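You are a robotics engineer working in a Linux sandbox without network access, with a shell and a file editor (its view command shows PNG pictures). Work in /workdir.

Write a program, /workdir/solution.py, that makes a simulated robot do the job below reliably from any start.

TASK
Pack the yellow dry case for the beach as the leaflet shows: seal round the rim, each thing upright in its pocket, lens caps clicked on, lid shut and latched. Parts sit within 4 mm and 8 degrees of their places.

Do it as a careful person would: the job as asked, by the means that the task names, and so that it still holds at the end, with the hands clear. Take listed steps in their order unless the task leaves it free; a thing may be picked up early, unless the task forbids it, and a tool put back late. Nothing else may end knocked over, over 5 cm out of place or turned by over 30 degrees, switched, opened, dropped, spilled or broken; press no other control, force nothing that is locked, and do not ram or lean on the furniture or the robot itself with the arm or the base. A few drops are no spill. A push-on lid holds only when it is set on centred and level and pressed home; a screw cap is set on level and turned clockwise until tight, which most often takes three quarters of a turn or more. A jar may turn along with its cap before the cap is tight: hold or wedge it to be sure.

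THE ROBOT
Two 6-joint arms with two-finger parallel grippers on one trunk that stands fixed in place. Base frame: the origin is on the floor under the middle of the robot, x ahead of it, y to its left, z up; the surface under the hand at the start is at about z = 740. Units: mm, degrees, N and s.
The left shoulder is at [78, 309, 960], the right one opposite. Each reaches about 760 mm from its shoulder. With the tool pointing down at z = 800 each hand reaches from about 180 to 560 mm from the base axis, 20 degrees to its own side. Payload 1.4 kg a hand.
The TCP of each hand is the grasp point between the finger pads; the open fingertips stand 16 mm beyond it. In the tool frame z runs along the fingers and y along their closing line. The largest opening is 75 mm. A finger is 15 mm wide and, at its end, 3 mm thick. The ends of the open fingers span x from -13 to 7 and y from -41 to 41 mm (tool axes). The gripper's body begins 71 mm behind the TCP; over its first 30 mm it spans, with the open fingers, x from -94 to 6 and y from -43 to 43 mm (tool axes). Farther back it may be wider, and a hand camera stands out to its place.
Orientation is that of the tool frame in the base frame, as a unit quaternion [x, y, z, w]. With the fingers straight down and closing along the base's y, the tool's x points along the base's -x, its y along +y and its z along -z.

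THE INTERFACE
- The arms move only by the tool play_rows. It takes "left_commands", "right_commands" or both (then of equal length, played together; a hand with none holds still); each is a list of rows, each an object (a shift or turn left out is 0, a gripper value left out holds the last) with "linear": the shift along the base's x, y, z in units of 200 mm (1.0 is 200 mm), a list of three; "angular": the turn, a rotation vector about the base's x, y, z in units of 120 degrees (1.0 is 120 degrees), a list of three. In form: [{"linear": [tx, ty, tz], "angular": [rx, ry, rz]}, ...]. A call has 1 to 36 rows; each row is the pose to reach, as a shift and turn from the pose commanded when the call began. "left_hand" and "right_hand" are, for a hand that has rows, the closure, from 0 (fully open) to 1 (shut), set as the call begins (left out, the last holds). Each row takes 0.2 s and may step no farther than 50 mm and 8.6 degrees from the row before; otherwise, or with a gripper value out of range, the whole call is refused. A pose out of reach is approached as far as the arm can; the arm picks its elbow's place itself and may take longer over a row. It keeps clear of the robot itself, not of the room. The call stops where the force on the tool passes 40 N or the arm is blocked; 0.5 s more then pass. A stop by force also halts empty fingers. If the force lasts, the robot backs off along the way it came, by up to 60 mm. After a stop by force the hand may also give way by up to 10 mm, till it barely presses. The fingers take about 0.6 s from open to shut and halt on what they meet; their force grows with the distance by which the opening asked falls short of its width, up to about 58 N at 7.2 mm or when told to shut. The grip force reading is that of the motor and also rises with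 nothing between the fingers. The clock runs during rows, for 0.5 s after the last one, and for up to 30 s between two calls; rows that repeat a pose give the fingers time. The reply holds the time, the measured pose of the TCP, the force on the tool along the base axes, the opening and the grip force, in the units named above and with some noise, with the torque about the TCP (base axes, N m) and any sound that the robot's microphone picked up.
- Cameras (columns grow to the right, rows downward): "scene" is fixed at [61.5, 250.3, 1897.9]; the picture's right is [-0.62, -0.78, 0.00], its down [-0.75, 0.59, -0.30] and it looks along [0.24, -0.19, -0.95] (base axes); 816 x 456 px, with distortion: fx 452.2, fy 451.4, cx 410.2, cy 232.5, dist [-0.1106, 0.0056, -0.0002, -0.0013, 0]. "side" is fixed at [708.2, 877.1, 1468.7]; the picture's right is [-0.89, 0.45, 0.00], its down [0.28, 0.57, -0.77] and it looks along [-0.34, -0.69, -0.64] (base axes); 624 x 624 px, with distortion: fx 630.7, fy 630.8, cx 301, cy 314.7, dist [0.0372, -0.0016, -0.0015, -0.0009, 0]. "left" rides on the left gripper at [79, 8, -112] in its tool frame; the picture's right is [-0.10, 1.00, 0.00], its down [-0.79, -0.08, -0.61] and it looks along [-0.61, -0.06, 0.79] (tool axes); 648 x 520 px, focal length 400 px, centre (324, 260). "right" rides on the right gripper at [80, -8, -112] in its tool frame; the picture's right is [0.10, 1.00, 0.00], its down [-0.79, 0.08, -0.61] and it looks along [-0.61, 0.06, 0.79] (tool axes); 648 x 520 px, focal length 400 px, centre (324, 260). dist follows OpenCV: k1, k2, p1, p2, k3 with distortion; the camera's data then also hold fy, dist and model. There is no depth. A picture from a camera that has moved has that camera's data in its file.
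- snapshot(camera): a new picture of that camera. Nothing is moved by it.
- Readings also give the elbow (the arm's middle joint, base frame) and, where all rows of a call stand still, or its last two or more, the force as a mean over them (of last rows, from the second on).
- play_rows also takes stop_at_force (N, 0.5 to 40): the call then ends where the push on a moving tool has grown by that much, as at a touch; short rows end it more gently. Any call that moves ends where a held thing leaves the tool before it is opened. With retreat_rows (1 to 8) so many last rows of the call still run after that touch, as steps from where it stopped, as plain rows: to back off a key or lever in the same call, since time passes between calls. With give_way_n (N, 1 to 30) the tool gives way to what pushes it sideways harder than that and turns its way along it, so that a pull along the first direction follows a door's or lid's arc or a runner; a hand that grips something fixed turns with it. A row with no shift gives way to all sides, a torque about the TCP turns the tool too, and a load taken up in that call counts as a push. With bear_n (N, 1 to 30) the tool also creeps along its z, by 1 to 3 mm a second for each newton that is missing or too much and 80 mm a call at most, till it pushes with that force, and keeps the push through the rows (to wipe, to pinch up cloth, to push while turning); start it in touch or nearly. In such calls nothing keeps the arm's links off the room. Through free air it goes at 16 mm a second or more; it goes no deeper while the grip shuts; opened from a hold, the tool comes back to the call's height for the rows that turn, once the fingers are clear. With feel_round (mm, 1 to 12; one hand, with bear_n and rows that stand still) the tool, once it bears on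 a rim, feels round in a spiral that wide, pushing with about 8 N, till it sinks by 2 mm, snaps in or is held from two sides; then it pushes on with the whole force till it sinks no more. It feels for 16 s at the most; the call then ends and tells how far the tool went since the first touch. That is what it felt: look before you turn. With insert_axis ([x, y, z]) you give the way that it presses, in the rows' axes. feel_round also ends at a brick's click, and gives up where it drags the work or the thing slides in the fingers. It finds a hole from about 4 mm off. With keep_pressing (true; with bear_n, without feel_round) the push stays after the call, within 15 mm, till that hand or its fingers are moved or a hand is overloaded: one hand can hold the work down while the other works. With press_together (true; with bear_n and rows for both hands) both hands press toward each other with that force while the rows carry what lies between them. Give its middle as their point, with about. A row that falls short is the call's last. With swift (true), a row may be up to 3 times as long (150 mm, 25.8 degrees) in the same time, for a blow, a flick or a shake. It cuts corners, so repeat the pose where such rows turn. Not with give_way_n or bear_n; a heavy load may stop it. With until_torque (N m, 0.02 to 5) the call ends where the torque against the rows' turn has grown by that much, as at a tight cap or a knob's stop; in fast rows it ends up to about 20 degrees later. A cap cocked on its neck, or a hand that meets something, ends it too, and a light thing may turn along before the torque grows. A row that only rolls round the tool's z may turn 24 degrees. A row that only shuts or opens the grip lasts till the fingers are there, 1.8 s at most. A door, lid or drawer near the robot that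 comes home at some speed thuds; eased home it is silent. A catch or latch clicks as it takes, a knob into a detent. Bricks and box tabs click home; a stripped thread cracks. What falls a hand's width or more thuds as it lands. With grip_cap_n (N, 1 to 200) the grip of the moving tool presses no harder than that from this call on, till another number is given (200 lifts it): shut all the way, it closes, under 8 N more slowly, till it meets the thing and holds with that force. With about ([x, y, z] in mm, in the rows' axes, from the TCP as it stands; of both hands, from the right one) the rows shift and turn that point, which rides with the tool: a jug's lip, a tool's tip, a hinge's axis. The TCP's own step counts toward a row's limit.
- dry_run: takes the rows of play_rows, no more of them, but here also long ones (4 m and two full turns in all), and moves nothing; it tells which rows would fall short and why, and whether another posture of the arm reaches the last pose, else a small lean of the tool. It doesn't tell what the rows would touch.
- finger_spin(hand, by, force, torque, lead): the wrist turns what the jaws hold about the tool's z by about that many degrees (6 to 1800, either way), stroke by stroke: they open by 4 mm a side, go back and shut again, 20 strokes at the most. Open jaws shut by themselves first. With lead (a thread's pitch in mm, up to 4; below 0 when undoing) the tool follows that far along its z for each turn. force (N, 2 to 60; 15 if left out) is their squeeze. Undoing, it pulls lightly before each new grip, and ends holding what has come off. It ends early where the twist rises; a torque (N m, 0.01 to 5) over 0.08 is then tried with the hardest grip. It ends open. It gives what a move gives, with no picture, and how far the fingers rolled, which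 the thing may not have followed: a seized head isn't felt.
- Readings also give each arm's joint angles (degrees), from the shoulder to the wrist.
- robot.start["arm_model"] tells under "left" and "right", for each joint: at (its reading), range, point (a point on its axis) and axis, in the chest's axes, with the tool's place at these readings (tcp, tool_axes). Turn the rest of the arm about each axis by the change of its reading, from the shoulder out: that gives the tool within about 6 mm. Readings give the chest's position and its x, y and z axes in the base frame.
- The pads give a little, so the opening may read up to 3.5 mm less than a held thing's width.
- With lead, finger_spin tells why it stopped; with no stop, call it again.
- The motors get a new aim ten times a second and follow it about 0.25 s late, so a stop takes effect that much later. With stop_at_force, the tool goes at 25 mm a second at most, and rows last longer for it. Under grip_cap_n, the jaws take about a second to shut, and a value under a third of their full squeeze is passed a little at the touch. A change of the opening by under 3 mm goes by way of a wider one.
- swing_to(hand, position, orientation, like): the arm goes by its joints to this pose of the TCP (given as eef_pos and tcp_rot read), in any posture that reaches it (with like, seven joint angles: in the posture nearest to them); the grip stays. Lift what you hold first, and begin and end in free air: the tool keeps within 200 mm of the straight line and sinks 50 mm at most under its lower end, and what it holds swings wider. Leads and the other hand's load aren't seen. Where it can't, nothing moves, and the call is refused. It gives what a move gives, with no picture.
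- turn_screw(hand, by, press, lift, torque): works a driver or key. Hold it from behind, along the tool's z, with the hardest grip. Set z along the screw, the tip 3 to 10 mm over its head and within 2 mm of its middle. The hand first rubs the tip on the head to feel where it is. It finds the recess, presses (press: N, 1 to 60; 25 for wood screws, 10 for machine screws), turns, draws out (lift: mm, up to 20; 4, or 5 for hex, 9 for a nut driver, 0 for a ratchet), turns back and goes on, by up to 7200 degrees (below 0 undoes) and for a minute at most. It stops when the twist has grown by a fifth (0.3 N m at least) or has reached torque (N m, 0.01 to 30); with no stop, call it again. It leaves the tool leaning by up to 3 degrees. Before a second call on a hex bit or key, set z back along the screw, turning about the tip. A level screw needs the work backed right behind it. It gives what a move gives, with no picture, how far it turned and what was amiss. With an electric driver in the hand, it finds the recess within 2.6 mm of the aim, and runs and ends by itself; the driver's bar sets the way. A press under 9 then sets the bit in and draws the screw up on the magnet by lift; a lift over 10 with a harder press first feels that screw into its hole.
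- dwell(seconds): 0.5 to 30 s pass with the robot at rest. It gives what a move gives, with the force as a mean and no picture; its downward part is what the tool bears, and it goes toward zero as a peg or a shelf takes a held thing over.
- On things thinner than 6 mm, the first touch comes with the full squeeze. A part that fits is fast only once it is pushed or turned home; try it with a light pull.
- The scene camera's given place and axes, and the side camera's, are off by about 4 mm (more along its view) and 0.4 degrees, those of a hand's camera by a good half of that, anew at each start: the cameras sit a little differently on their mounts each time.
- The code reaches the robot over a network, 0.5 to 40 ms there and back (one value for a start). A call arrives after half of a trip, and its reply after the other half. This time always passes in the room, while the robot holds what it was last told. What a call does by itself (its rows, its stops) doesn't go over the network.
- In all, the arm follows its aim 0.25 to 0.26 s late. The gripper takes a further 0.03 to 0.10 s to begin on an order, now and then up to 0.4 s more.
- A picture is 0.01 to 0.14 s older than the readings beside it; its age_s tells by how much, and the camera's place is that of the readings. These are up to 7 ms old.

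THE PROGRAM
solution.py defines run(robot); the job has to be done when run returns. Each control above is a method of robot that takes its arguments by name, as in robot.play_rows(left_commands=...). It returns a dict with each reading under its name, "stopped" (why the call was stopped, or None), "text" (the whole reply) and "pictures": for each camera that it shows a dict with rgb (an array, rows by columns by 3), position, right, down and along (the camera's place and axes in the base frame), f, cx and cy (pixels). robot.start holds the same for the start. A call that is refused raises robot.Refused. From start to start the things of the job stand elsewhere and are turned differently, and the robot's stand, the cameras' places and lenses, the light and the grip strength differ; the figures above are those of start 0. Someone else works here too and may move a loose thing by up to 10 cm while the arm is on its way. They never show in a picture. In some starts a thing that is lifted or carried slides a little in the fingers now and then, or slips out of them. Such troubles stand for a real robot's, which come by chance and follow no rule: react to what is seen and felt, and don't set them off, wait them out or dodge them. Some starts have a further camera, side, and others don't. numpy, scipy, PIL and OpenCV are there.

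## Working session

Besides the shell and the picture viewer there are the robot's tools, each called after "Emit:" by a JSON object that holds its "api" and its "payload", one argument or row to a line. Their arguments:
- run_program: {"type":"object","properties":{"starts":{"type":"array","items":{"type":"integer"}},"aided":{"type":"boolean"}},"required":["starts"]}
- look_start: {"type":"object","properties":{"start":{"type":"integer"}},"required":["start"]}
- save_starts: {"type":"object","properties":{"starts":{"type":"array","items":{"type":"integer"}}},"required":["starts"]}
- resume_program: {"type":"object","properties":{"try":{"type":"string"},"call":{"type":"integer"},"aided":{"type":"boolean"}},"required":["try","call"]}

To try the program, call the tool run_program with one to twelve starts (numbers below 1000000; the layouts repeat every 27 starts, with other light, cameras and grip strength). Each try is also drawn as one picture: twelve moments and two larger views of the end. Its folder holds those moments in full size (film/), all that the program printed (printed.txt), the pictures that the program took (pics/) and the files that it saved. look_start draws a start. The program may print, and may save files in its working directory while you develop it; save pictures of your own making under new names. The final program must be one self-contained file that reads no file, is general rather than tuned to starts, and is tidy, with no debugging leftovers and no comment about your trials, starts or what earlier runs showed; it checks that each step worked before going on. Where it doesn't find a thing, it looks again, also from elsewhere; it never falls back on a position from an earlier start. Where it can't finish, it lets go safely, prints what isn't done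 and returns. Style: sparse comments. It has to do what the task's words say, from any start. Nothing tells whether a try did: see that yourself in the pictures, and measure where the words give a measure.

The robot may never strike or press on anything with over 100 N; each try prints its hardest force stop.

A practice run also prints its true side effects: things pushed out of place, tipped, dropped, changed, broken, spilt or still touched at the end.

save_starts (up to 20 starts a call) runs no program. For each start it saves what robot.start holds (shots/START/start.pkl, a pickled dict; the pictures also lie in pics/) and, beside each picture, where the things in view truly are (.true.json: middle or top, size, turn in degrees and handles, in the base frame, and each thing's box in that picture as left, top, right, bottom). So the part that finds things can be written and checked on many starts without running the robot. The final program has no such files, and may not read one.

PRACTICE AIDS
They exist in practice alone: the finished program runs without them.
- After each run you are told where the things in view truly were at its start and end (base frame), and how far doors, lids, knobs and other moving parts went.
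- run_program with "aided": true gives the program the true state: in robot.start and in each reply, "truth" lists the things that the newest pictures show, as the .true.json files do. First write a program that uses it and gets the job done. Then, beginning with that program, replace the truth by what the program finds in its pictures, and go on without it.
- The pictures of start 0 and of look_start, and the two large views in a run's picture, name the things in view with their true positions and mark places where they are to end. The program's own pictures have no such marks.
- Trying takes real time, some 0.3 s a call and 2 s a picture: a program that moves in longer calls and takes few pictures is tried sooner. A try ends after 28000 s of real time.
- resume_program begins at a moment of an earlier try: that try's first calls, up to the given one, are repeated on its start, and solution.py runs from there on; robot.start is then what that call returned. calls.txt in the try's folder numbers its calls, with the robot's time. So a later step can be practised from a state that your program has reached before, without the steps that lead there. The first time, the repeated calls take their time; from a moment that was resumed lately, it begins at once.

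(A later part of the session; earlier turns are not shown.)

```bash
cd /workdir && cat src/e_arm.py src/g_grasp.py
```

```text
# ---------------------------------------------------------------- moving

# An arm's errors: six joint offsets, the give of the three pitch joints (degrees per N m), a shift of its base.
USUAL_ERRORS = np.array([0.2, 0.3, -0.1, 0, 0, 0, 0.02, 0.06, 0.5, 1.4, -0.5, -0.9])
ERROR_SPREAD = [0.6, 0.6, 0.6, 4, 3, 4, 0.02, 0.04, 0.3, 1.5, 1.5, 1.5]
HOME = np.array([0, 0, 90, 90, 0, 0])
PARK_TURNS = (0, 25, 50)


class Setback(Exception):
    """A step did not work out."""


class Missing(Setback):
    """A thing is not where it was thought to be."""


def sag_torques(q):
    """Rough gravity torques (N m) on the three pitch joints."""
    top, elbow, fore, wrist, tcp = links(np.eye(4), np.r_[0, q[1:]])
    masses = [(1.3, elbow[:3, 3]), (0.9, fore[:3, 3]), (0.4, apply(wrist, (-50, 0, 0))), (0.9, apply(tcp, (-44, 0, -115)))]
    return np.array([sum(0.00981 * m * (p[0] - T[0, 3]) for m, p in masses[i:]) for i, T in enumerate((top, elbow, fore))])


def bias(q, errors):
    """How far the links stand off the motors' angles."""
    return errors[:6] + np.r_[0, errors[6:9] * sag_torques(q), -0.007 * q[4], 0]


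class Arm:
    """One arm. Poses going in and out are true ones; the calibrated joint errors are allowed for here."""

    def __init__(self, robot, hand, state):
        self.robot, self.hand, self.state = robot, hand, state
        self.base, self.mount = shift(60, -300 * SIGN[hand], 960), nominal_mount(hand)
        self.errors = USUAL_ERRORS
        self.command = self.read
        self.asked = self.opening
        self.clicks = 0

    @property
    def read(self):
        T = shift(*self.state[self.hand + "_eef_pos"])
        T[:3, :3] = Rotation.from_quat(self.state[self.hand + "_tcp_rot"]).as_matrix()
        return T

    @property
    def opening(self):
        return self.state[self.hand + "_grip_width"]

    @property
    def pose(self):
        return self.true(self.read)

    def seeming_base(self, errors):
        """The readings are right at the home posture, so the joints' offsets show as a shift of the whole arm."""
        drift = (fk(self.base, HOME + errors[:6]) - fk(self.base, HOME))[:3, 3]
        return shift(*errors[9:] - drift) @ self.base @ rot(1, -0.66)

    def true(self, read, errors=None):
        q, errors = ik(self.base, read), self.errors if errors is None else errors
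        return fk(self.seeming_base(errors), q + bias(q, errors))

    def motor_angles(self, q):
        return q - bias(q - bias(q, self.errors), self.errors)

    def aim(self, T):
        q = self.motor_angles(ik(self.seeming_base(self.errors), T))
        q += max(STRAIGHTEST_ELBOW - q[2], 0) * np.array([0, -0.5, 1, -0.5, 0, 0])
        return fk(self.base, np.clip(q, JOINT_LOW + 0.5, JOINT_HIGH - 0.5))

    def slack(self, T):
        q = ik(self.seeming_base(self.errors), T) - bias(HOME, self.errors)
        q[..., 2] = np.minimum(q[..., 2], ik(self.base, T)[..., 2])
        return slack(q)

    def room(self, T, opening, solids, load=None, enough=25.0):
        return arm_clearance(self.base, ik(self.base, T), opening, solids, load, enough)

    def solids(self, T, width=None):
        top, elbow, _, wrist, tcp = links(self.base, ik(self.base, T))
        return [Solid(top, (-40, -40, -60), (40, 40, 300), margin=8), Solid(elbow, (-50, -40, -45), (50, 40, 295), margin=8),
                Solid(wrist, (-95, -38, -75), (30, 38, 35), margin=8), *hand_solids(tcp, width)]

    def park_pose(self, turn=0):
        return self.true(fk(self.base, (-SIGN[self.hand] * turn, -52, 115, 80, 0, 0)))

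    def play(self, aims, opening=None, **options):
        """Runs through commanded poses; gives why the robot stopped, if it did."""
        if opening is not None:
            self.asked = float(np.clip(opening, 0, 75))
            options[self.hand + "_hand"] = 1 - self.asked / 75
        for first in range(0, len(aims), 36):
            part = aims[first:first + 36]
            steps = [gap(self.command, T) for T in part]
            rows = [{"linear": (s[:3] / 200).tolist(), "angular": (s[3:] / 120).tolist()} for s in steps]
            try:
                reply = self.robot.play_rows(**{self.hand + "_commands": rows}, **options)
            except self.robot.Refused as refusal:
                raise Setback("a move of the %s arm was refused: %s" % (self.hand, refusal)) from None
            self.state.update(reply)
            self.command = part[-1]
            self.clicks += any(sound in str(reply.get("heard")) for sound in ("click", "snap"))
            if reply["stopped"] or "out of reach" in reply["text"]:
                self.state.update(self.robot.dwell(seconds=0.6))
                self.command = self.read
                return reply["stopped"] or "out of reach"
        return None

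    def line(self, aim, pace, hold=1):
        step = gap(self.command, aim)
        n = int(max(norm(step[:3]) / pace, norm(step[3:]) / min(pace, 6))) + 1
        return [nudged(self.command, step * k / n) for k in range(1, n + 1)] + [aim] * hold

    def move(self, T, pace=15, opening=None, hold=1, **options):
        """Straight to a pose, at so many mm a row."""
        return self.play(self.line(self.aim(T), pace, hold), opening, **options)

    def creep(self, step, pace=3.0, hold=1, **options):
        """Shifts and turns the command as it stands, so that it keeps its lead over the arm."""
        goal = nudged(self.true(self.command), np.r_[step, np.zeros(6 - len(step))])
        return self.move(goal, pace, hold=hold, **options)

    def sway(self, step, radius, rows, twist=0.0):
        """Creeps by the step while it circles, which lets a part find its way in."""
        start, aims = self.true(self.command), []
        for k in range(1, rows + 1):
            circle = [radius * np.cos(k), radius * np.sin(k), 0, 0, 0, twist * np.sin(0.62 * k)]
            aims.append(self.aim(nudged(start, np.r_[step, np.zeros(6 - len(step))] * k / rows
                                        + np.multiply(circle, min(k / 4, (rows - k) / 5, 1)))))
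        return self.play(aims + aims[-1:])

    def relax(self):
        """Takes most of the push out of the arm."""
        self.creep(gap(self.command, self.read) * 0.8, 5, hold=0)

    def settle(self, T, tolerance=0.4, tries=4):
        """Takes up what friction and load leave between the command and the arm."""
        for attempt in range(tries):
            miss = gap(self.pose, T)
            if norm(miss[:3]) < tolerance and norm(miss[3:]) < 0.6 * tolerance:
                break
            lead = gap(self.read, self.command)[:3] + miss[:3]
            if attempt and norm(lead - (0, 0, 2.5)) > 8:
                break
            self.creep(miss * (0.8 if attempt else 1), 5, hold=4)

    def retreat(self, T, solids, opening, load=None, distance=HOVER):
        """The end of the roomiest straight way out from T."""
        usual = UP - T[:3, 2]
        ways = np.array([usual / norm(usual) + d for d in itertools.product((0, -0.5, 0.5), repeat=3)] + [-T[:3, 2], UP])
        ways /= norm(ways, axis=1)[:, None]
        poses = np.array([[shift(*way * distance * part) @ T for part in (0.12, 0.3, 0.6, 1)] for way in ways])
        room = self.room(poses.reshape(-1, 4, 4), opening, solids, load).reshape(-1, 4)
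        merit = (np.minimum(room, (4, 5, 8, 14)) + 4 * np.minimum(room, 0) + 5 * np.minimum(self.slack(poses), 3)).sum(1)
        return poses[(merit + 8 * ways @ ways[0]).argmax(), -1]

    def grip(self, opening, rows=4, **options):
        return self.play([self.command] * rows, opening, **options)

    def travel(self, T, solids, opening=None, load=None, pace=40):
        self.sync()
        if opening is not None and opening < self.opening - 3:
            self.grip(opening, 2)
        base, width = self.seeming_base(self.errors), self.opening if opening is None else opening
        way = route(base, ik(base, self.true(self.command)), ik(base, T), lambda q: self.room(fk(base, q), width, solids, load))
        if way is None:
            raise Setback("no clear way for the %s arm" % self.hand)
        steps = np.vstack([joint_steps(base, a, b, pace) for a, b in zip(way, way[1:])] + [way[-1]])
        # Where the links' true angles draw away from the read ones, the links need time to follow.
        apart = np.clip(wrap(ik(self.base, fk(base, steps)) - steps), -30, 30)
        counts = np.minimum(abs(np.diff(apart, axis=0)).max(1) / 0.8, 9).astype(int) + 2
        stopped = self.play([fk(self.base, self.motor_angles(q)) for a, b, count in zip(steps, steps[1:], counts)
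                             for q in np.linspace(a, b, count)[1:]], opening)
        if stopped:
            raise Setback("the %s arm was stopped on its way: %s" % (self.hand, stopped))
        self.sync()

    def sync(self):
        """In free air the arm is where it is told to be; a stop may have left the two apart."""
        if norm(gap(self.command, self.read)[:3]) > 5:
            self.command = self.read

    def look(self):
        picture = self.robot.snapshot(camera=self.hand)["pictures"][self.hand]
        return self.view_of(picture)

    def view_of(self, picture):
        read = camera_pose(picture) @ inv(nominal_mount(self.hand))
        view = View(picture, self.true(read) @ self.mount, self.mount, self.opening)
        view.read = read
        return view


# ---------------------------------------------------------------- choosing grasps

# How far (lean, twist) the pads may be off a thing's faces; closing then draws it into line.
SQUARE = [(0, 0)]
SKEWS = (SQUARE, [(lean, twist) for lean in (0, -4, 4, -8, 8) for twist in (0, -12, 12)],
         [(lean, twist) for lean in (0, -12, 12, -16, 16, -20, 20) for twist in (0, -12, 12, -24, 24)])
PASS_COST, LID_COST = 4.0, 8.0


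def way_out(poses, distance, upward=1.0):
    """The poses drawn back along the fingers and, by that weight, upward."""
    out = np.multiply(UP, upward) - poses[..., :3, 2]
    moved = poses.copy()
    moved[..., :3, 3] += distance * out / norm(out, axis=-1, keepdims=True)
    return moved


def dipped(x, y, z, yaw, tilt):
    """The tool pose whose fingertips reach down to z."""
    return tool((x, y, z + max(16 * np.cos(tilt * RAD) + a * np.sin(tilt * RAD) for a in (7, -6))), yaw, tilt)


def tipped(x, y, z, tilt):
    """The same with the fingertips, rather than the TCP, over x and y."""
    return dipped(x - 11 * np.sin(tilt * RAD), y, z, 0, tilt)


def columns(rows):
    return tuple(np.array(column) for column in zip(*rows))


def clears_palm(name, grasp):
    return Thing(name, None).balls(inv(grasp))[:, 2].min() > -46


def seal_grasps():
    rows = []
    for tilt, side in itertools.product(range(-20, 66, 5), (-1, 1)):
        for face, wall, stations in ((0, 89.8, (-105, -70, -35, 0, 40, 80)), (90, 132.9, (-64, -46, -28, 28, 55))):
            rows += [(rot(2, face) @ tipped(along, side * wall, 4.5, tilt), 6, 0, (tilt / 32) ** 2 + ((along + 30) / 45) ** 2)
                     for along in stations]
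    return columns(rows)


@lru_cache
def top_grasps(name, lean=0):
    """Tool poses in the thing's frame, its extent across and along the pads, and a cost."""
    if name == "seal":
        return seal_grasps()
    shape, rows = SHAPES[name], []
    faces = (0, 90) if name in ("battery", "card reader") else (0, 180) if shape.turn == 360 else (0,)
    depths = (-5.5,) if "cap" in name else (10, 6) if "lens" in name else (-2, -6) if name == "card" else (8, 2, -4)
    pivot = shift(z=shape.height * (0.3 if shape.turn == 360 else 0.7))
    for face, (rank, depth), tilt in itertools.product(faces, enumerate(depths), range(-45, 76, 5)):
        length, width = shape.size[:2][::-1 if face == 90 else 1]
        for along in (0, -15, -30, -45, 20) if length > 60 else (0,):
            G = dipped(along, 0, shape.height - depth - 16, 0, tilt)
            if abs(along) < length / 2 - 5 and clears_palm(name, rot(2, face) @ G):
                cost = (tilt / 32) ** 2 + 0.5 * rank ** 2 + (along / 22) ** 2 + 0.3 * (width > length)
                spread = 2 * (shape.height - pivot[2, 3]) * np.sin(abs(lean) * RAD)
                rows.append((rot(2, face) @ pivot @ rot(0, lean) @ inv(pivot) @ G, width + spread, length, cost))
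    return columns(rows)


@lru_cache
def all_grasps(name):
    """Tool poses, widths and costs of the grasps from every side."""
    shape, rows = SHAPES[name], []
    for rest, face, tilt in itertools.product(shape.rests, (0, 90, 180, 270), range(-30, 46, 15)):
        back = inv(rot(2, face) @ rest)
        length, width, height = shape.size @ abs(back[:3, :3])
        if width > 67 or (shape.is_round and abs(back[0, 1]) < 0.5):
            continue
        is_rolling = shape.is_round and abs(back[2, 0]) > 0.5
        depths = [height / 2 + 7] if is_rolling else sorted({min(depth, height - 1.2) for depth in (11, 20)})
        reach = 0 if shape.is_round and not is_rolling else max(0.4 * length - 4, 0)
        for depth, along in itertools.product(depths, sorted({-reach, 0, reach})):
            G = back @ tipped(along, 0, height - depth, tilt)
            cost = (tilt / 60) ** 2 + (along / 40) ** 2 + 8 / depth
            if clears_palm(name, G):
                rows += [(rot(2, turn) @ G, width, cost) for turn in range(0, 180 if shape.is_round else 1, 30)]
    return columns(rows)


def pose_costs(arm, poses, openings, solids, rise, upward=1.0, enough=7.0, leaves=True):
    """What it costs to work at each pose and to leave it; infinite where the arm cannot."""
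    openings = np.broadcast_to(openings, len(poses))
    stations = [poses, way_out(poses, 20, upward), way_out(poses, HOVER, upward), shift(z=rise) @ poses][:4 if leaves else 1]
    free = np.min([arm.slack(P) for P in stations], 0)
    room = np.where(free > 2.5, enough, -1.0)
    for P, opening in itertools.product(stations, np.unique(openings)):
        k = np.flatnonzero((room > 0.5) & (openings == opening))
        if len(k):
            room[k] = np.minimum(room[k], arm.room(P[k], opening, solids, None, enough))
    cost = (np.maximum(14 - free, 0) / 8) ** 3 + ((enough - room) / 5.5) ** 2
    return np.where((room > 0.5) & (openings < 80), cost, np.inf)


def cheapest(costs, count):
    order = np.argsort(costs)[:count]
    return order[np.isfinite(costs[order])]


class Hold:
    """A hand's grasp of a thing: the tool's pose in the thing's frame, and the same before the fingers close.

    The goal is where this grasp puts the thing; the meeting is where it takes the thing from the other hand.
    """

    def __init__(self, arm, thing, grasp, width, cost, goal=None):
        self.arm, self.thing, self.width, self.cost, self.goal = arm, thing, width, cost, goal
        self.grasp = self.reach = grasp
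        self.opening = min(width + 14, 75)
        self.meeting, self.lid_plan, self.first_grasp, self.views = None, None, None, []
        self.drift, self.was_pushed = np.zeros(2), False

    @property
    def is_held(self):
        return self.first_grasp is not None and max(self.width - 5, 0.3) < self.arm.opening < self.width + 7

    @property
    def is_askew(self):
        return self.arm.opening > self.width + 1

    @property
    def load(self):
        return self.thing.balls(inv(self.grasp))

    @property
    def pose(self):
        return self.arm.pose @ inv(self.grasp)


class Access:
    """For each top grasp of a thing at T: the arm's cheapest tool pose, the opening it needs, and the cost."""

    def __init__(self, arm, thing, T, solids, spare, rise, skews, qualms=lambda poses: 0):
        self.arm, self.thing, self.T = arm, thing, T
        self.grasps, self.widths = top_grasps(thing.name)[:2]
        self.cost = np.full(len(self.grasps), np.inf)
        self.poses, self.openings = np.zeros_like(self.grasps), np.zeros(len(self.grasps))
        turn = thing.shape.turn
        for (lean, twist), upward in itertools.product(skews, (1.0,) if skews is SQUARE else (1.0, 0.0)):
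            if twist and turn != 180:
                continue
            G, width, length, cost = top_grasps(thing.name, lean)
            poses = T @ rot(2, np.arange(0, 360, turn or 15) + twist)[:, None] @ G
            opening = width + spare + length * np.sin(abs(twist) * RAD)
            costs = pose_costs(arm, poses.reshape(-1, 4, 4), np.tile(opening, len(poses)), solids, rise, upward)
            costs = costs.reshape(len(poses), -1) + cost / 2 + 0.6 * abs(lean) + 0.15 * abs(twist) + qualms(poses)
            k = np.flatnonzero(costs.min(0) < self.cost)
            self.cost[k], self.openings[k], self.poses[k] = costs.min(0)[k], opening[k], poses[costs.argmin(0)[k], k]

    def taking(self, k, give=None):
        hold = Hold(self.arm, self.thing, self.grasps[k], self.widths[k], self.cost[k])
        hold.reach, hold.opening = inv(self.T) @ self.poses[k], min(self.openings[k], 75)
        if give:
            hold.goal, hold.cost = give.poses[k] @ inv(hold.grasp), hold.cost + give.cost[k]
        return hold

    def givings(self):
        turns = rot(2, np.arange(0, 360, self.thing.shape.turn or 30))
        return [Hold(self.arm, self.thing, G, self.widths[k], self.cost[k], self.poses[k] @ inv(G))
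                for k in self.varied(40) for G in turns @ self.grasps[k]]

    def varied(self, count):
        """The cheapest grasps, leaving out those that are much like a cheaper one."""
        kept = []
        for k in cheapest(self.cost, 400):
            if len(kept) < count and all(norm(gap(self.grasps[k], self.grasps[j])) > 12 for j in kept):
                kept.append(k)
        return kept


def lying_holds(world, thing, arms, solids):
    grasps, widths, costs = all_grasps(thing.name)
    poses = thing.T @ grasps
    k = np.flatnonzero(poses[:, 2, 2] < -0.3)
    holds = []
    for arm in arms:
        total = costs[k] + thing.misgivings(poses[k]) + 2 + 2 * poses[k, 2, 2]
        total += pose_costs(arm, poses[k], widths[k] + 10, solids, world.sunk(thing) + 6)
        holds += [Hold(arm, thing, grasps[k[j]], widths[k[j]], total[j]) for j in cheapest(total, 10)]
    for hold in holds:
        hold.opening = min(hold.width + 10, 75)
    return holds


def pass_costs(hold, options):
    """What it costs each of the other hand's holds to take over; infinite where the grippers are in each other's way."""
    grasps = inv(hold.grasp) @ np.array([option.grasp for option in options])
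    widths = np.array([option.width for option in options])
    solids = hand_solids(np.eye(4), hold.width)
    room = np.where(grasps[:, 2, 2] < 0.4, 14.0, -1.0)
    stations = [(grasps @ shift(z=-d), 14) for d in (0, 20, 45)] + [(shift(z=d) @ grasps, 0) for d in (0, 20, 45)]
    for (P, spare), width in itertools.product(stations, np.unique(widths)):
        k = np.flatnonzero((room > 3) & (widths == width))
        room[k] = np.minimum(room[k], clearance(moved_balls(P[k], hand_balls(width + spare)), solids, 14.0))
    return np.where(room > 3, [option.cost for option in options] + ((14 - room) / 6) ** 2 + PASS_COST, np.inf)


def plan_meeting(world, hold, onward):
    """A pose, low and if possible beside the case, in which the thing can change hands; or None."""
    solids = world.fixtures([hold.thing])
    turns = np.tile(np.eye(4), (3000, 1, 1))
    turns[:, :3, :3] = Rotation.random(len(turns), random_state=0).as_matrix()
    across = turns[:, 1] @ (hold.grasp - onward.grasp)[:, 2] * SIGN[hold.arm.hand]
    turns = turns[np.argsort(-across)[:500]] @ shift(z=-hold.thing.shape.height / 2)
    T = np.vstack([shift(x, y, TABLE_Z + z) @ turns for x in (300, 380, 460) for y in (-160, -80, 0, 80, 160)
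                   for z in (110, 160, 220)])
    stations = [(h, T @ h.grasp @ shift(z=-d)) for h in (hold, onward) for d in (0, HOVER)]
    free = np.min([h.arm.slack(P) for h, P in stations], 0)
    cost = (np.maximum(20 - free, 0) / 8) ** 2 + (T[:, 2, 3] + np.maximum(world.front_x + 115 - T[:, 0, 3], 0)) / 60
    cost -= np.minimum(norm(T[:, :2, 3] - world.case[:2, 3], axis=1), 220) / 100
    k = cheapest(np.where(free > 8, cost, np.inf), 600)
    for h, P in stations:
        k = k[h.arm.room(P[k], h.opening, solids, h.load) > 22]
    for j in k[:40]:
        giver = hold.arm.solids(stations[0][1][j], hold.width)
        balls = arm_balls(onward.arm.base, [ik(onward.arm.base, P[j]) for _, P in stations[2:]], onward.opening)
        if min(clearance(balls, giver[:3]).min(), clearance(balls[:, -13:], giver).min()) > 18:
            return T[j]
    return None


def outlook(holds, givings):
    """A guess at what is still to pay after each of one hand's holds: less if the other hand can take it straight home."""
    others = [giving for giving in givings if giving.arm is not holds[0].arm]
    detour = min(giving.cost + PASS_COST * (3.5 if giving in others else 2.5) for giving in givings)
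    own = np.array([hold.cost for hold in holds])
    return np.min([own + detour] + [pass_costs(g, holds) + g.cost for g in others[::len(others) // 8 + 1]], 0) - own


def plan_passes(world, firsts, gives, limit=np.inf):
    """The cheapest run of holds that starts with one of the first and ends at the goal; or None."""
    thing, order, queue = gives[0].thing, itertools.count(), []
    givings = [giving for give in gives for giving in give.givings()]

    @lru_cache
    def go_betweens(arm):
        holds = [Hold(arm, thing, *row) for row in zip(*all_grasps(thing.name))]
        return holds, outlook(holds, givings)

    def extend(chain, options, to_come):
        costs = chain[-1].cost + pass_costs(chain[-1], options)
        for k in cheapest(costs + to_come, 4):
            onward = copy(options[k])
            onward.cost = costs[k]
            heapq.heappush(queue, (costs[k] + to_come[k] - 1.5 * len(chain), next(order), chain + [onward], False))
            to_come[k] += 0.5

    for arm in world.arms if givings else ():
        holds = [hold for hold in firsts if hold.arm is arm]
        if holds:
            queue += [(hold.cost + cost, next(order), [hold], False) for hold, cost in zip(holds, outlook(holds, givings))]
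    queue = sorted(queue)[:16]
    for _ in range(90):
        if not queue or queue[0][0] >= limit:
            break
        hope, _, chain, is_detour = heapq.heappop(queue)
        hold, other = chain[-1], world.other(chain[-1].arm)
        if is_detour:
            extend(chain, *go_betweens(other))
            continue
        if len(chain) > 1:
            hold.meeting = plan_meeting(world, *chain[-2:])
            if hold.meeting is None:
                continue
            if hold.goal is not None:
                return chain
        lasts = [giving for giving in givings if giving.arm is other]
        if lasts:
            extend(chain, lasts, np.zeros(len(lasts)))
        heapq.heappush(queue, (hope + 0.1, next(order), chain, True))
    return None


def plan_gives(world, thing, place):
    name, x, y, z = place
    goal = world.case @ shift(x, y, LIP_Z - DEPTHS[name] if name == "seal" else z)
    for skews in (SQUARE, [(-3, 0), (3, 0)]):
        gives = [Access(arm, thing, goal, world.fixtures([thing]), 4, DEPTHS[name] + 6, skews) for arm in world.arms]
        if min(give.cost.min() for give in gives) < np.inf:
            break
    return gives


def plan_holds(world, gives, arms, solids):
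    """The holds, hand after hand, that bring a thing to its place if one of the arms takes it; or None."""
    thing, chain, limit = gives[0].thing, None, np.inf

    def qualms(poses):
        return thing.misgivings(poses) + (world.overlean(thing, poses) / 4) ** 2

    for skews in SKEWS if lean_of(thing.T) < 40 else ():
        takes = [Access(arm, thing, thing.T, solids, 12, world.sunk(thing) + 6, skews, qualms) for arm in arms]
        for hold in [take.taking(k, give) for take in takes for give in gives if give.arm is take.arm
                     for k in cheapest(take.cost + give.cost, 1)]:
            if hold.cost - PASS_COST < limit:
                chain, limit = [hold], hold.cost - PASS_COST
        if thing.name != "seal" and limit > PASS_COST:
            passes = plan_passes(world, [take.taking(k) for take in takes for k in take.varied(60)], gives, limit)
            if passes and passes[-1].cost < limit + 1.5:
                chain, limit = passes, passes[-1].cost - 1.5
        if limit < 2.2 * PASS_COST:
            break
    return chain if chain or thing.name == "seal" else plan_passes(world, lying_holds(world, thing, arms, solids), gives)


def plan_rests(world, hold):
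    """Poses in which the held thing can be left, the best first: as it stood, or on a roomy patch of the table."""
    arm, thing = hold.arm, hold.thing
    solids = world.solids(arm, [thing])
    T = np.array([flat(x, y, yaw) @ rest for x in range(world.front_x + 100, 620, 50) for y in range(-400, 600, 50)
                  for yaw in range(0, 360, 30) for rest in thing.shape.rests if (rest @ hold.grasp)[2, 2] < -0.3])
    room = clearance(moved_balls(T, thing.balls(np.eye(4))), solids[1:], 60.0)
    cost = np.where(room > 10, norm(T[:, :3, 3] - thing.T[:3, 3], axis=1) / 150 - room / 15 - 2 * T[:, 2, 2], np.inf)
    T, cost = np.vstack([[thing.T], T]), np.r_[-10 if lean_of(thing.T) < 15 and not hold.is_askew else np.inf, cost]
    k = cheapest(np.where(arm.slack(T @ hold.grasp) > 2.5, cost, np.inf), 400)
    cost = cost[k] + pose_costs(arm, shift(z=2) @ T[k] @ hold.grasp, hold.width + 8, solids, 8)
    return T[k[cheapest(cost, 4)]]
```

```bash
cd /workdir && cat src/h_pack.py
```

```text
# ---------------------------------------------------------------- taking and setting down

# Offsets, along and across the pads, at which a thing is tried on its pocket.
PROBES = [(-0.6, 0), (-3, 0), (2, 0), (-1, 1.6), (-1, -1.6), (-6, 0), (5, 0)]


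def colours_at(view, points, screens=()):
    """The colours at those of the points that the view shows."""
    return View.sample(view.image, view.project(points))[view.sees(points, screens)]


def view_tool(view):
    return view.T @ inv(view.mount)


def close_on(hold, T, dip=0):
    """Brings the open fingers round the thing, which is at T, and grips it."""
    arm, grip = hold.arm, T @ hold.reach
    if not arm.creep(gap(arm.pose, grip), 7):
        arm.settle(grip, 0.8, 2)
    NOTE("at grip", miss=gap(arm.pose, grip))
    if norm(gap(arm.pose, grip)[:3]) > 5:
        raise Setback("the fingers met something at the %s" % hold.thing.name)
    if dip:
        arm.creep((0, 0, -dip), 1.5)
    slid = gap(inv(hold.reach), inv(arm.pose) @ T) * (1, 0, 1, 0, 1, 0)
    arm.grip(0, 5)
    hold.grasp = hold.first_grasp = inv(nudged(inv(hold.reach if hold.is_askew else hold.grasp), slid))
    NOTE("gripped", width=arm.opening, slid=slid, force=arm.state[arm.hand + "_grip_force"])
    check_grip(hold)


def find_again(world, thing):
    """Looks for the stand if the thing was in it, and for the thing itself unless the stand has been moved."""
    was, stand = thing.T, world.find("stand")
    if thing in world.riders(stand):
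        world.seek(stand)
    if norm(gap(was, thing.T)) < 8:
        world.seek(thing, [was])


def straighten(world, hold, grip):
    """Sets a gripped thing so straight that its slot lets it go; if the arm needs that, the stand comes a little nearer."""
    arm, stand = hold.arm, world.find("stand")
    pivot = shift(*(grip @ inv(hold.grasp))[:3, 3] + (0, 0, 6)) @ rot(2, yaw_of(stand.T))
    turn = world.overlean(hold.thing, grip) * np.sign(world.slot_of(hold.thing)[1, 3])
    inward = (arm.base - grip)[:2, 3] / norm((arm.base - grip)[:2, 3])
    for part, distance in itertools.product((1, 0.8, 0.6, 0.4), range(0, world.stand_leeway + 1, 2)):
        drawn = shift(*inward * distance)
        T = drawn @ pivot @ rot(0, part * turn) @ inv(pivot) @ grip
        if arm.slack(shift(z=12) @ T) > 1.5 and world.is_vacant(stand, drawn @ stand.T):
            NOTE("straighten", turn=round(turn, 1), part=part, distance=distance)
            arm.creep(gap(grip, T), 1.5)
            world.put(stand, drawn @ stand.T)
            world.stand_leeway -= distance
            return T
    return grip


def take(world, hold):
    """Looks at the thing from above its grasp, grips it and lifts it clear."""
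    arm, thing = hold.arm, hold.thing
    planned = thing.T
    thing.failed_grips.append(planned @ hold.reach)
    wide = min(hold.opening + 25, 75)
    hover = arm.retreat(planned @ hold.reach, world.solids(arm), hold.opening)
    if arm.room(hover, wide, world.solids(arm))[0] < 8:
        wide = hold.opening
    arm.travel(hover, world.solids(arm), wide)
    view = arm.look()
    slot = world.slot_of(thing)
    T = world.spot(view, thing, 0, arm) if slot is None else world.spot_in_slot(view, thing, slot, arm)
    if T is None and world.stands_free(thing):
        T = world.spot(view, thing, 40, arm)
    if T is None:
        raise Missing("the %s is not where it was" % thing.name)
    world.check_others(view, arm, thing)
    turn = yaw_of(inv(T) @ planned)
    world.put(thing, T @ rot(2, turn - wrap(turn, thing.shape.turn or 1)))
    grip, others = thing.T @ hold.reach, world.solids(arm, [thing])
    above = nudged(grip, gap(planned @ hold.reach, hover) * 0.75)
    room = arm.room(np.array([above, grip]), hold.opening, others).min()
    if norm(gap(planned, thing.T)) > 25 or room < -2.5 or arm.slack(grip) < 1.2:
        NOTE("elsewhere", d=gap(planned, thing.T), room=round(room, 1), slack=round(float(arm.slack(grip)), 1))
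        raise Setback("the %s needs another grasp" % thing.name)
    arm.move(above, 8, hold.opening)
    arm.settle(above, 4, 1)
    close_on(hold, thing.T, 4 * (thing.centre[2] - thing.foot[2] < 3))
    thing.failed_grips.pop()
    if thing.name == "phone":
        world.find("stand").shape = BARE_STAND
    if world.overlean(thing, grip) > 0.5:
        grip = straighten(world, hold, grip)
    lifted = shift(z=world.sunk(thing) + 6) @ grip
    arm.move(lifted, 4, hold=0)
    check_grip(hold)
    arm.move(arm.retreat(lifted, others, hold.width, hold.load, 35), 10)
    check_grip(hold)
    fit_held(world, hold, arm.look())


def take_behind_lid(world, hold):
    """Takes the thing while the other hand holds the lid up, and waits aside while the lid is laid back."""
    arm, helper, lid = hold.arm, world.other(hold.arm), Flap(world)
    poses = lid.grab(helper, *hold.lid_plan)
    try:
        if not lid.follow(helper, poses):
            raise Setback("the lid does not come up")
        take(world, hold)
    finally:
        with suppress(Setback):
            if hold.is_held:
                aside = fk(arm.base, (0, -15, 95, 80, 0, ik(arm.base, arm.pose)[5]))
                arm.travel(aside, world.solids(arm, [hold.thing]), load=hold.load, pace=30)
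            else:
                back_off(world, arm, hold.opening)
                world.park(arm)
        lid.follow(helper, poses[::-1])
        lid.release(helper)
        lid.angle = LID_OPEN
        world.park(helper)


def check_grip(hold):
    if not hold.is_held:
        raise Setback("the %s is not in the fingers" % hold.thing.name)


def fit_held(world, hold, view):
    """Finds how the thing sits between the pads: from the last three pictures or, if it has slid, from this one."""
    thing, pads, first = hold.thing, shift(z=10), inv(hold.first_grasp)
    is_seal = thing.name == "seal"
    near, far = (1.7, 0.45, 1.5, 0.6, 1.3, 0.4), (4, 0.4, 4, 0.6, 8, 0.4)
    if is_seal:
        near, far = (1.5, 0.2, 1, 1, 1, 0.5), (4, 0.3, 3, 6, 6, 1)
    source = shape_source(view, thing.shape, world.screens(hold.arm, [thing]), view_tool(view), GREY if is_seal else None)
    hold.views = hold.views[-2:] * (not is_seal) + [source]
    fit = Fit(hold.views, first, near, pads)
    kept, slid = Fit([source], fit.T, np.multiply(near, 0.1), pads), Fit([source], first, far, pads)
    NOTE("held", name=thing.name, kept=round(kept.quality, 2), slid=round(slid.quality, 2), d=fit.step @ fit.basis, wide=(slid.step @ slid.basis)[::2], fit=fit)
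    is_likely = slid.quality > 0.72 and (hold.was_pushed or gap(first, slid.T)[2] > 5.5)
    if slid.count > 0.7 * kept.count and slid.quality > max(kept.quality + (0.08 if is_likely else 0.25), 0.6):
        NOTE("SLID", name=thing.name, counts=(slid.count, kept.count), fit=slid)
        fit, hold.views, hold.first_grasp = slid, [source], inv(slid.T)
    hold.grasp = inv(fit.T)


def look_in_case(world, hold):
    """One picture that shows both the held thing and the case; gives the case's pose."""
    arm, thing = hold.arm, hold.thing
    view = arm.look()
    fit_held(world, hold, view)
    fit = world.fit_case(view, Thing(thing.name, hold.pose).solids(), [thing])
    return world.correct(arm, copy(view), fit) if fit else world.case


def aligned(hold, goal):
    """The tool pose that puts the thing at the goal; a round one keeps the turn it has."""
    if hold.thing.shape.is_round:
        goal = goal @ rot(2, yaw_of(inv(goal) @ hold.pose))
    return goal @ hold.grasp


def back_off(world, arm, opening):
    arm.relax()
    arm.grip(opening, 4)
    arm.move(arm.retreat(arm.pose, world.solids(arm), arm.asked + 3), 7)


def let_go(world, hold, spare=4.0):
    hold.thing.T, hold.first_grasp = hold.pose, None
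    back_off(world, hold.arm, max(hold.width, hold.arm.opening) + spare)


def is_upended(view, name, T, screens):
    """Whether the marks show that the thing is the other way up than T has it; None if neither end is in view."""
    a, b = TOP_MARKS[name]
    x, y = np.mgrid[-a:a:0.4, -b:b:0.4]
    for side, z in ((1, SHAPES[name].height), (-1, 0)):
        patch = apply(T, np.dstack([x, y, z + 0 * x]))
        ray = apply(inv(T), view.eye) - (0, 0, z)
        if side * ray[2] > 0.35 * norm(ray) and view.sees(patch.reshape(-1, 3), screens).all():
            image = cv2.GaussianBlur(View.sample(view.image, view.project(patch)).sum(2), (0, 0), 1)
            marks = [cv2.morphologyEx(image, kind, np.ones((11, 11))) for kind in (cv2.MORPH_TOPHAT, cv2.MORPH_BLACKHAT)]
            NOTE("ends", name=name, side=side, marks=round(float(np.max(marks) / np.median(image)), 2))
            return (np.max(marks) > 0.22 * np.median(image)) == (side < 0)
    return None


def pass_on(world, hold, onward):
    """Holds the thing out; the other hand looks at it and takes it over, unless it proves to be upside down."""
    giver, taker, thing = hold.arm, onward.arm, hold.thing
    world.park(taker)
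    giver.travel(onward.meeting @ hold.grasp, world.solids(giver, [thing]), load=hold.load, pace=30)
    check_grip(hold)
    fit_held(world, hold, giver.look())
    held = Thing(thing.name, hold.pose)
    solids = world.fixtures([thing]) + giver.solids(giver.pose, hold.width)
    taker.travel(held.T @ onward.grasp @ shift(z=-HOVER), solids + held.solids(), onward.opening, pace=30)
    check_grip(hold)
    view = taker.look()
    fit = Fit([shape_source(view, thing.shape, solids[1:], ground=None)], held.T, (3.5, 3.5, 5, 0.7, 0.7, 0.7), shift(*held.centre))
    NOTE("meet", name=thing.name, d=fit.step @ fit.basis, fit=fit)
    seen = fit.T if fit.quality > 0.5 else held.T
    if thing.may_be_upended and thing.name in TOP_MARKS:
        upended = is_upended(view, thing.name, seen, solids[1:])
        thing.may_be_upended = upended is None
        if upended:
            hold.grasp = hold.first_grasp = shift(z=thing.shape.height) @ rot(0, 180) @ hold.grasp
            hold.views = []
            taker.travel(taker.park_pose(), solids + held.solids())
            return False
    taker.move(seen @ onward.grasp @ shift(z=-0.75 * HOVER), 8)
    close_on(onward, seen)
    hold.first_grasp = None
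    giver.grip(hold.width + 8, 5)
    giver.move(giver.pose @ shift(z=-HOVER), 7)
    check_grip(onward)
    solids = world.fixtures([thing]) + taker.solids(taker.pose, onward.width)
    giver.travel(giver.park_pose(), solids + held.solids())
    check_grip(onward)
    fit_held(world, onward, taker.look())
    return True


def set_down(world, hold):
    """Leaves the thing in a safe place. With no way there it lets go as low as it can, and gives False."""
    arm, thing = hold.arm, hold.thing
    solids = world.solids(arm, [thing])
    for rest in plan_rests(world, hold):
        rise = world.sunk(Thing(thing.name, rest)) + 5
        above = shift(z=rise) @ rest @ hold.grasp
        with suppress(Setback):
            arm.travel(arm.retreat(above, solids, hold.width, hold.load, 25), solids, load=hold.load, pace=30)
            arm.move(above, 8)
            arm.settle(above, 0.5, 2)
            arm.sway((0, 0, -rise - 4), 0.6, 14)
            check_grip(hold)
            let_go(world, hold, 10)
            thing.T = rest
            return True
        if not hold.is_held:
            return False
    poses = np.array([shift(z=-d) @ arm.pose for d in range(0, 500, 3)])
    room = arm.room(poses, hold.width, solids, hold.load)
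    arm.move(poses[np.argmax((room < 2) | (arm.slack(poses) < 2))], 6)
    let_go(world, hold, 10)
    return False


def bring_over(world, hold, mouth):
    """Carries the thing to a little above the mouth, a pose in the case's frame."""
    arm = hold.arm
    world.make_way(arm, world.case @ mouth @ hold.grasp)
    solids = world.solids(arm, [hold.thing])

    def merit(rise):
        T = shift(z=rise) @ world.case @ mouth @ hold.grasp
        room = arm.room(T, hold.width, solids, hold.load)[0]
        return min(room, 16) + 10 * min(arm.slack(T), 3)

    rise = max(range(8, 50, 4), key=merit)
    arm.travel(shift(z=rise) @ world.case @ mouth @ hold.grasp, solids, load=hold.load, pace=30)
    check_grip(hold)
    seen = look_in_case(world, hold) @ mouth
    arm.settle(aligned(hold, shift(z=rise) @ seen), 2, 1)
    arm.settle(aligned(hold, shift(z=6) @ seen), 1, 1)


def press_home(arm, step, clicks, most, count=11):
    """Presses step by step until a click is heard or the command leads the arm by that much."""
    for _ in range(count):
        if arm.clicks > clicks or norm(gap(arm.read, arm.command)[:3]) > most or arm.creep(step, 2):
            break
        NOTE("press", lead=gap(arm.read, arm.command))
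    return arm.clicks > clicks


def try_mouth(hold, mouth, offset, feels):
    """Lowers the thing into the mouth, or feels round for it; lifts it again and gives False if it sticks."""
    arm, depth = hold.arm, DEPTHS[hold.thing.name]

    def sunk():
        check_grip(hold)
        return -(inv(mouth) @ hold.pose)[2, 3]

    aside = apply(rot(2, yaw_of(arm.pose @ rot(2, -90))), (*offset[::-1], 0))[:2] - hold.drift
    arm.settle(shift(*aside, 3) @ aligned(hold, mouth), 0.4, 3)
    NOTE("over", off=log6(inv(mouth) @ hold.pose), lead=gap(arm.read, arm.command))
    above, clicks, hold.was_pushed = arm.command, arm.clicks, True
    check_grip(hold)
    if feels:
        arm.play([arm.command] * 3, bear_n=3, feel_round=4, insert_axis=[0, 0, -1])
        arm.command = arm.read
    else:
        arm.sway((0, 0, -9.5), 1.2, 24)
        # Friction in the joints draws the hand aside as it sinks, and by much the same each time.
        hold.drift = np.clip(0.7 * (gap(mouth, hold.pose)[:2] - aside), -3, 3)
    NOTE("down", feels=feels, off=log6(inv(mouth) @ hold.pose), lead=gap(arm.read, arm.command))
    if "cap" in hold.thing.name:
        if sunk() > 1.5 and press_home(arm, (0, 0, -4), clicks, 14):
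            return True
    elif sunk() > 3:
        if feels:
            arm.settle(shift(*np.clip(gap(mouth, hold.pose)[:2], -2.5, 2.5), -sunk()) @ aligned(hold, mouth), 1, 1)
        if sunk() < depth - 4:
            arm.sway((0, 0, -6), 0.8, 10)
        if sunk() > 7:
            arm.sway((0, 0, sunk() - depth - 3), 0.6, 12)
            NOTE("home", off=log6(inv(mouth) @ hold.pose), lead=gap(arm.read, arm.command))
            if sunk() > depth - 4:
                return True
    arm.play(arm.line(shift(z=3) @ above, 3))
    arm.command = arm.read if feels else arm.command
    arm.sync()
    return False


def insert(world, hold):
    """Lines the thing up over its pocket, or a cap over its lens, and puts it home."""
    arm = hold.arm
    place = inv(world.case) @ hold.goal @ shift(z=DEPTHS[hold.thing.name])
    for k, offset in enumerate(PROBES):
        if k:
            arm.creep((0, 0, 6), 4, hold=0)
            hold.views = []
        bring_over(world, hold, place)
        mouth = look_in_case(world, hold) @ place
        if any(try_mouth(hold, mouth, offset, feels) for feels in (False, False, True)):
            let_go(world, hold)
            return
    raise Setback("the %s does not go in" % hold.thing.name)


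def lay_seal(world, hold):
    """Starts the seal over the rim, its far side first, as deep as the inner finger allows, and lets it slide down."""
    arm = hold.arm
    place = inv(world.case) @ hold.goal @ shift(z=DEPTHS["seal"])
    bring_over(world, hold, place)
    for height in (4, 2.5):
        mouth = look_in_case(world, hold) @ place
        arm.settle(aligned(hold, shift(z=height) @ mouth), 0.25)
        NOTE("over", off=log6(inv(mouth) @ hold.pose), lead=gap(arm.read, arm.command))
    arm.sway((0, 0, -8), 0.8, 30, 0.3)
    for _ in range(3):
        NOTE("down", off=log6(inv(mouth) @ hold.pose), lead=gap(arm.read, arm.command))
        miss = gap(arm.pose, aligned(hold, mouth))
        if miss[2] < 3 and hold.is_held:
            arm.sway(miss * (1, 1, 0, 0, 0, 1), 2, 24, 0.6)
    let_go(world, hold, 10)


def seat_seal(world, seal):
    """Takes the seal by the tab at its higher end and works that end down."""
    lies = inv(world.case) @ seal.T
    place = flat(0, 0, yaw_of(lies) - wrap(yaw_of(lies), 180), LEDGE_Z)
    solids = world.fixtures([seal]) + Thing("seal", world.case @ place).solids()[:4]
    end, yaw, tilt = np.mgrid[-150:151:300, 0:181:180, -30:46:5].reshape(3, -1)
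    grasps = np.array([dipped(x, 0, 4, *turn) for x, *turn in zip(end - 11 * np.sin(tilt * RAD) * np.cos(yaw * RAD), yaw, tilt)])
    costs = np.array([pose_costs(arm, world.case @ place @ grasps, np.full(len(grasps), 29), solids, 20)
                      for arm in world.arms]) + (tilt / 32) ** 2 - end * lies[2, 0]
    which, k = np.unravel_index(costs.argmin(), costs.shape)
    if not np.isfinite(costs.min()):
        raise Setback("no hand gets at the seal's tabs")
    arm, grasp = world.arms[which], grasps[k]
    NOTE("plan", name="tab", hand=arm.hand, end=end[k], tilt=tilt[k], lies=log6(inv(place) @ lies))
    world.park(world.other(arm))
    arm.travel(arm.retreat(seal.T @ grasp, world.solids(arm), 29), world.solids(arm), 29)
    view = arm.look()
    fit = world.fit_case(view)
    case = world.correct(arm, view, fit) if fit else world.case
    arm.move(case @ lies @ grasp, 7)
    arm.settle(case @ lies @ grasp, 0.8, 2)
    arm.grip(13, 5)
    home = case @ place @ grasp
    high = gap(home, arm.pose)[2]
    arm.settle(shift(z=high) @ home, 0.4, 2)
    arm.sway((0, 0, -high - 4), 2, 35, 0.5)
    NOTE("down", off=gap(home, arm.pose), lead=gap(arm.read, arm.command))
    back_off(world, arm, 29)


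def is_seated(world, arm, thing, place):
    """Looks whether the thing sits right down in its place, a pose in the case's frame, and notes where it is."""
    is_seal, views, seen, votes = thing.name == "seal", [], [], 0
    play, allowed = ((0.5, 0.5, 0.1, 0.1, 0.1, 0.2), 3) if is_seal else ((1, 0.8, 0.6, 4, 2, 0.7), 5)
    thing.T = world.case @ place
    for attempt in range(2 if is_seal else 4):
        if is_seal:
            view, case = world.view_case(apply(place, (0, 0, 15)), arm)
        else:
            view = world.look_at(thing.centre, 250, [thing], views, arm)[1] if attempt else arm.look()
            fit = world.fit_case(view, doubt=1.5)
            case = fit.T if fit else world.case
        views.append(view)
        # A pocket's rim could pass for the foot of a thing that stands on the foam.
        rim = [Solid(case, (-LIP[0], -LIP[1], 0), (*LIP, FOAM_Z + 3))] * (not is_seal)
        source = shape_source(view, thing.shape, world.screens(arm, [thing]) + rim, ground=FOAM if is_seal else None)
        fits = [Fit([source], case @ shift(z=rise) @ place, spread) for rise, spread in (
            (0, play), (6, (1, 1, 5, 2, 2, 0.7)), (16, (2, 2, 5, 2, 2, 1)))]
        best = max(fits, key=lambda f: f.quality + (0.12 if is_seal else 0.3) * (f is fits[0]))
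        high = (thing.balls(inv(case) @ best.T) - thing.balls(place))[:, 2].max()
        NOTE("inspect", name=thing.name, qs=np.array([100 * f.quality for f in fits]), high=round(high, 1), fit=best)
        if best.quality > 0.45:
            votes += int(high < allowed) - int(high > 10)
            if votes > 0:
                return True
            seen.append((best.quality, world.case @ inv(case) @ best.T))
    thing.T = max(seen, key=lambda s: s[0], default=(0, thing.T))[1]
    return False


def plans_with_lid(world, gives):
    """Runs of holds in which one hand takes the thing while the other keeps the lid upright."""
    thing, lid = gives[0].thing, Flap(world)
    for helper in world.arms:
        cost, yaw, angles, tilts = lid.plan(helper, LID_UPRIGHT)
        if np.isfinite(cost):
            solids = world.fixtures([thing], lid=False) + lid_solids(world.case @ lid_frame(LID_UPRIGHT + 5))
            solids += helper.solids(lid.tool(LID_UPRIGHT, yaw, tilts[-1]), lid.width)
            chain = plan_holds(world, gives, [world.other(helper)], solids)
            if chain:
                chain[0].lid_plan = yaw, angles, tilts
                chain[-1].cost += LID_COST
                yield chain


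def choose_holds(world, things, place):
    """The cheapest run of holds that brings one of the things to the place; or None."""
    options = [plan_gives(world, thing, place) for thing in things]
    chains = list(filter(None, (plan_holds(world, gives, world.arms, world.fixtures([gives[0].thing])) for gives in options)))
    for gives in options:
        if not any(chain[-1].cost < LID_COST + 3 for chain in chains):
            chains += plans_with_lid(world, gives)
    return min(chains, key=lambda chain: chain[-1].cost, default=None)


def orient_phone(world, phone, was):
    """Its long edges look alike; they are told by the face that is up and by its heading, which toppling keeps."""
    arm, view = world.look_at(phone.centre, 250, [phone])
    face = apply(phone.T, np.array(list(itertools.product(range(-45, 46, 5), [0], range(18, 49, 5)))))
    colours = colours_at(view, face, world.above_shelves(world.screens(arm, [phone])))
    NOTE("face", colour=100 * np.median(colours, 0), count=len(colours), up=phone.T[2, :3])
    if len(colours) and (np.mean(colours[:, 1] > 1.2 * colours[:, 0]) > 0.5) != (phone.T[2, 1] > 0):
        phone.T = phone.T @ rot(2, 180)
    if phone.T[:3, 0] @ was[:3, 0] < 0:
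        phone.T = phone.T @ shift(z=phone.shape.height) @ rot(1, 180)


def recover(world, holds):
    """Frees the hands after a setback, and finds the thing again if it has got away."""
    thing, is_lost = holds[0].thing, any(hold.first_grasp is not None for hold in holds)
    hints = [thing.T] + [hold.goal for hold in holds if hold.goal is not None]
    for hold in sorted(holds[-2:], key=lambda h: h.is_held):
        if hold.is_held:
            with suppress(Setback):
                world.park(world.other(hold.arm))
            hold.arm.move(shift(z=30) @ hold.arm.pose, 5)
            is_lost = not set_down(world, hold)
        if hold.first_grasp is not None:
            thing.T = hold.pose
            thing.T = shift(z=min(world.surface(thing.centre)[0] - thing.foot[2], 0)) @ thing.T
        back_off(world, hold.arm, hold.opening)
    NOTE("ck", world=world)
    if is_lost:
        was = thing.T
        world.seek(thing, hints)
        if thing.name == "phone" and lean_of(thing.T) > 40:
            orient_phone(world, thing, was)


def carry(world, holds, place):
    """Passes the held thing from hand to hand until one can put it in; the holds are added to the list."""
    for _ in range(7):
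        if holds[-1].is_askew:
            raise Setback("the %s sits askew in the fingers" % place[0])
        if holds[-1].goal is not None:
            return (lay_seal if place[0] == "seal" else insert)(world, holds[-1])
        chain = plan_passes(world, holds[-1:], plan_gives(world, holds[0].thing, place))
        if not chain:
            break
        holds.append(chain[1])
        if not pass_on(world, *chain[:2]):
            holds.pop()
    raise Setback("the %s cannot change hands" % place[0])


def pack(world, place):
    """Brings one thing to its place and sees that it sits there; one that lies loose in the case goes first."""
    doubts = 0
    for _ in range(12):
        things = [thing for thing in world.loose if thing.name == place[0]]
        things = [thing for thing in things if world.surface(thing.centre)[1] == FOAM] or things
        chain = choose_holds(world, things, place)
        if not chain:
            doubts += 1
            if doubts > 2:
                raise Setback("no hand can bring the %s to its place" % place[0])
            NOTE("SETBACK", why="no plan")
            find_again(world, things[0])
            continue
        thing, holds = chain[0].thing, chain[:1]
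        world.scene, thing.origin = world.view_scene(), thing.centre[:2]
        NOTE("plan", name=thing.name, hand=chain[0].arm.hand, cost=round(chain[-1].cost, 1), passes=len(chain) - 1, tilt=round(180 - lean_of(chain[0].grasp)))
        try:
            world.make_way(holds[0].arm, thing.T @ holds[0].reach)
            (take_behind_lid if holds[0].lid_plan else take)(world, holds[0])
            carry(world, holds, place)
        except Missing:
            find_again(world, thing)
            continue
        except Setback:
            recover(world, holds)
            continue
        arm, seat = holds[-1].arm, flat(*place[1:3], yaw_of(inv(world.case) @ holds[-1].goal), place[3])
        is_home = is_seated(world, arm, thing, seat)
        for _ in range(3 * (thing.name == "seal")):
            if not is_home:
                seat_seal(world, thing)
                is_home = is_seated(world, arm, thing, seat)
        if is_home:
            world.loose.remove(thing)
            world.filled.append(place)
            NOTE("ck", world=world)
            return
    raise Setback("the %s does not stay in its place" % place[0])
```

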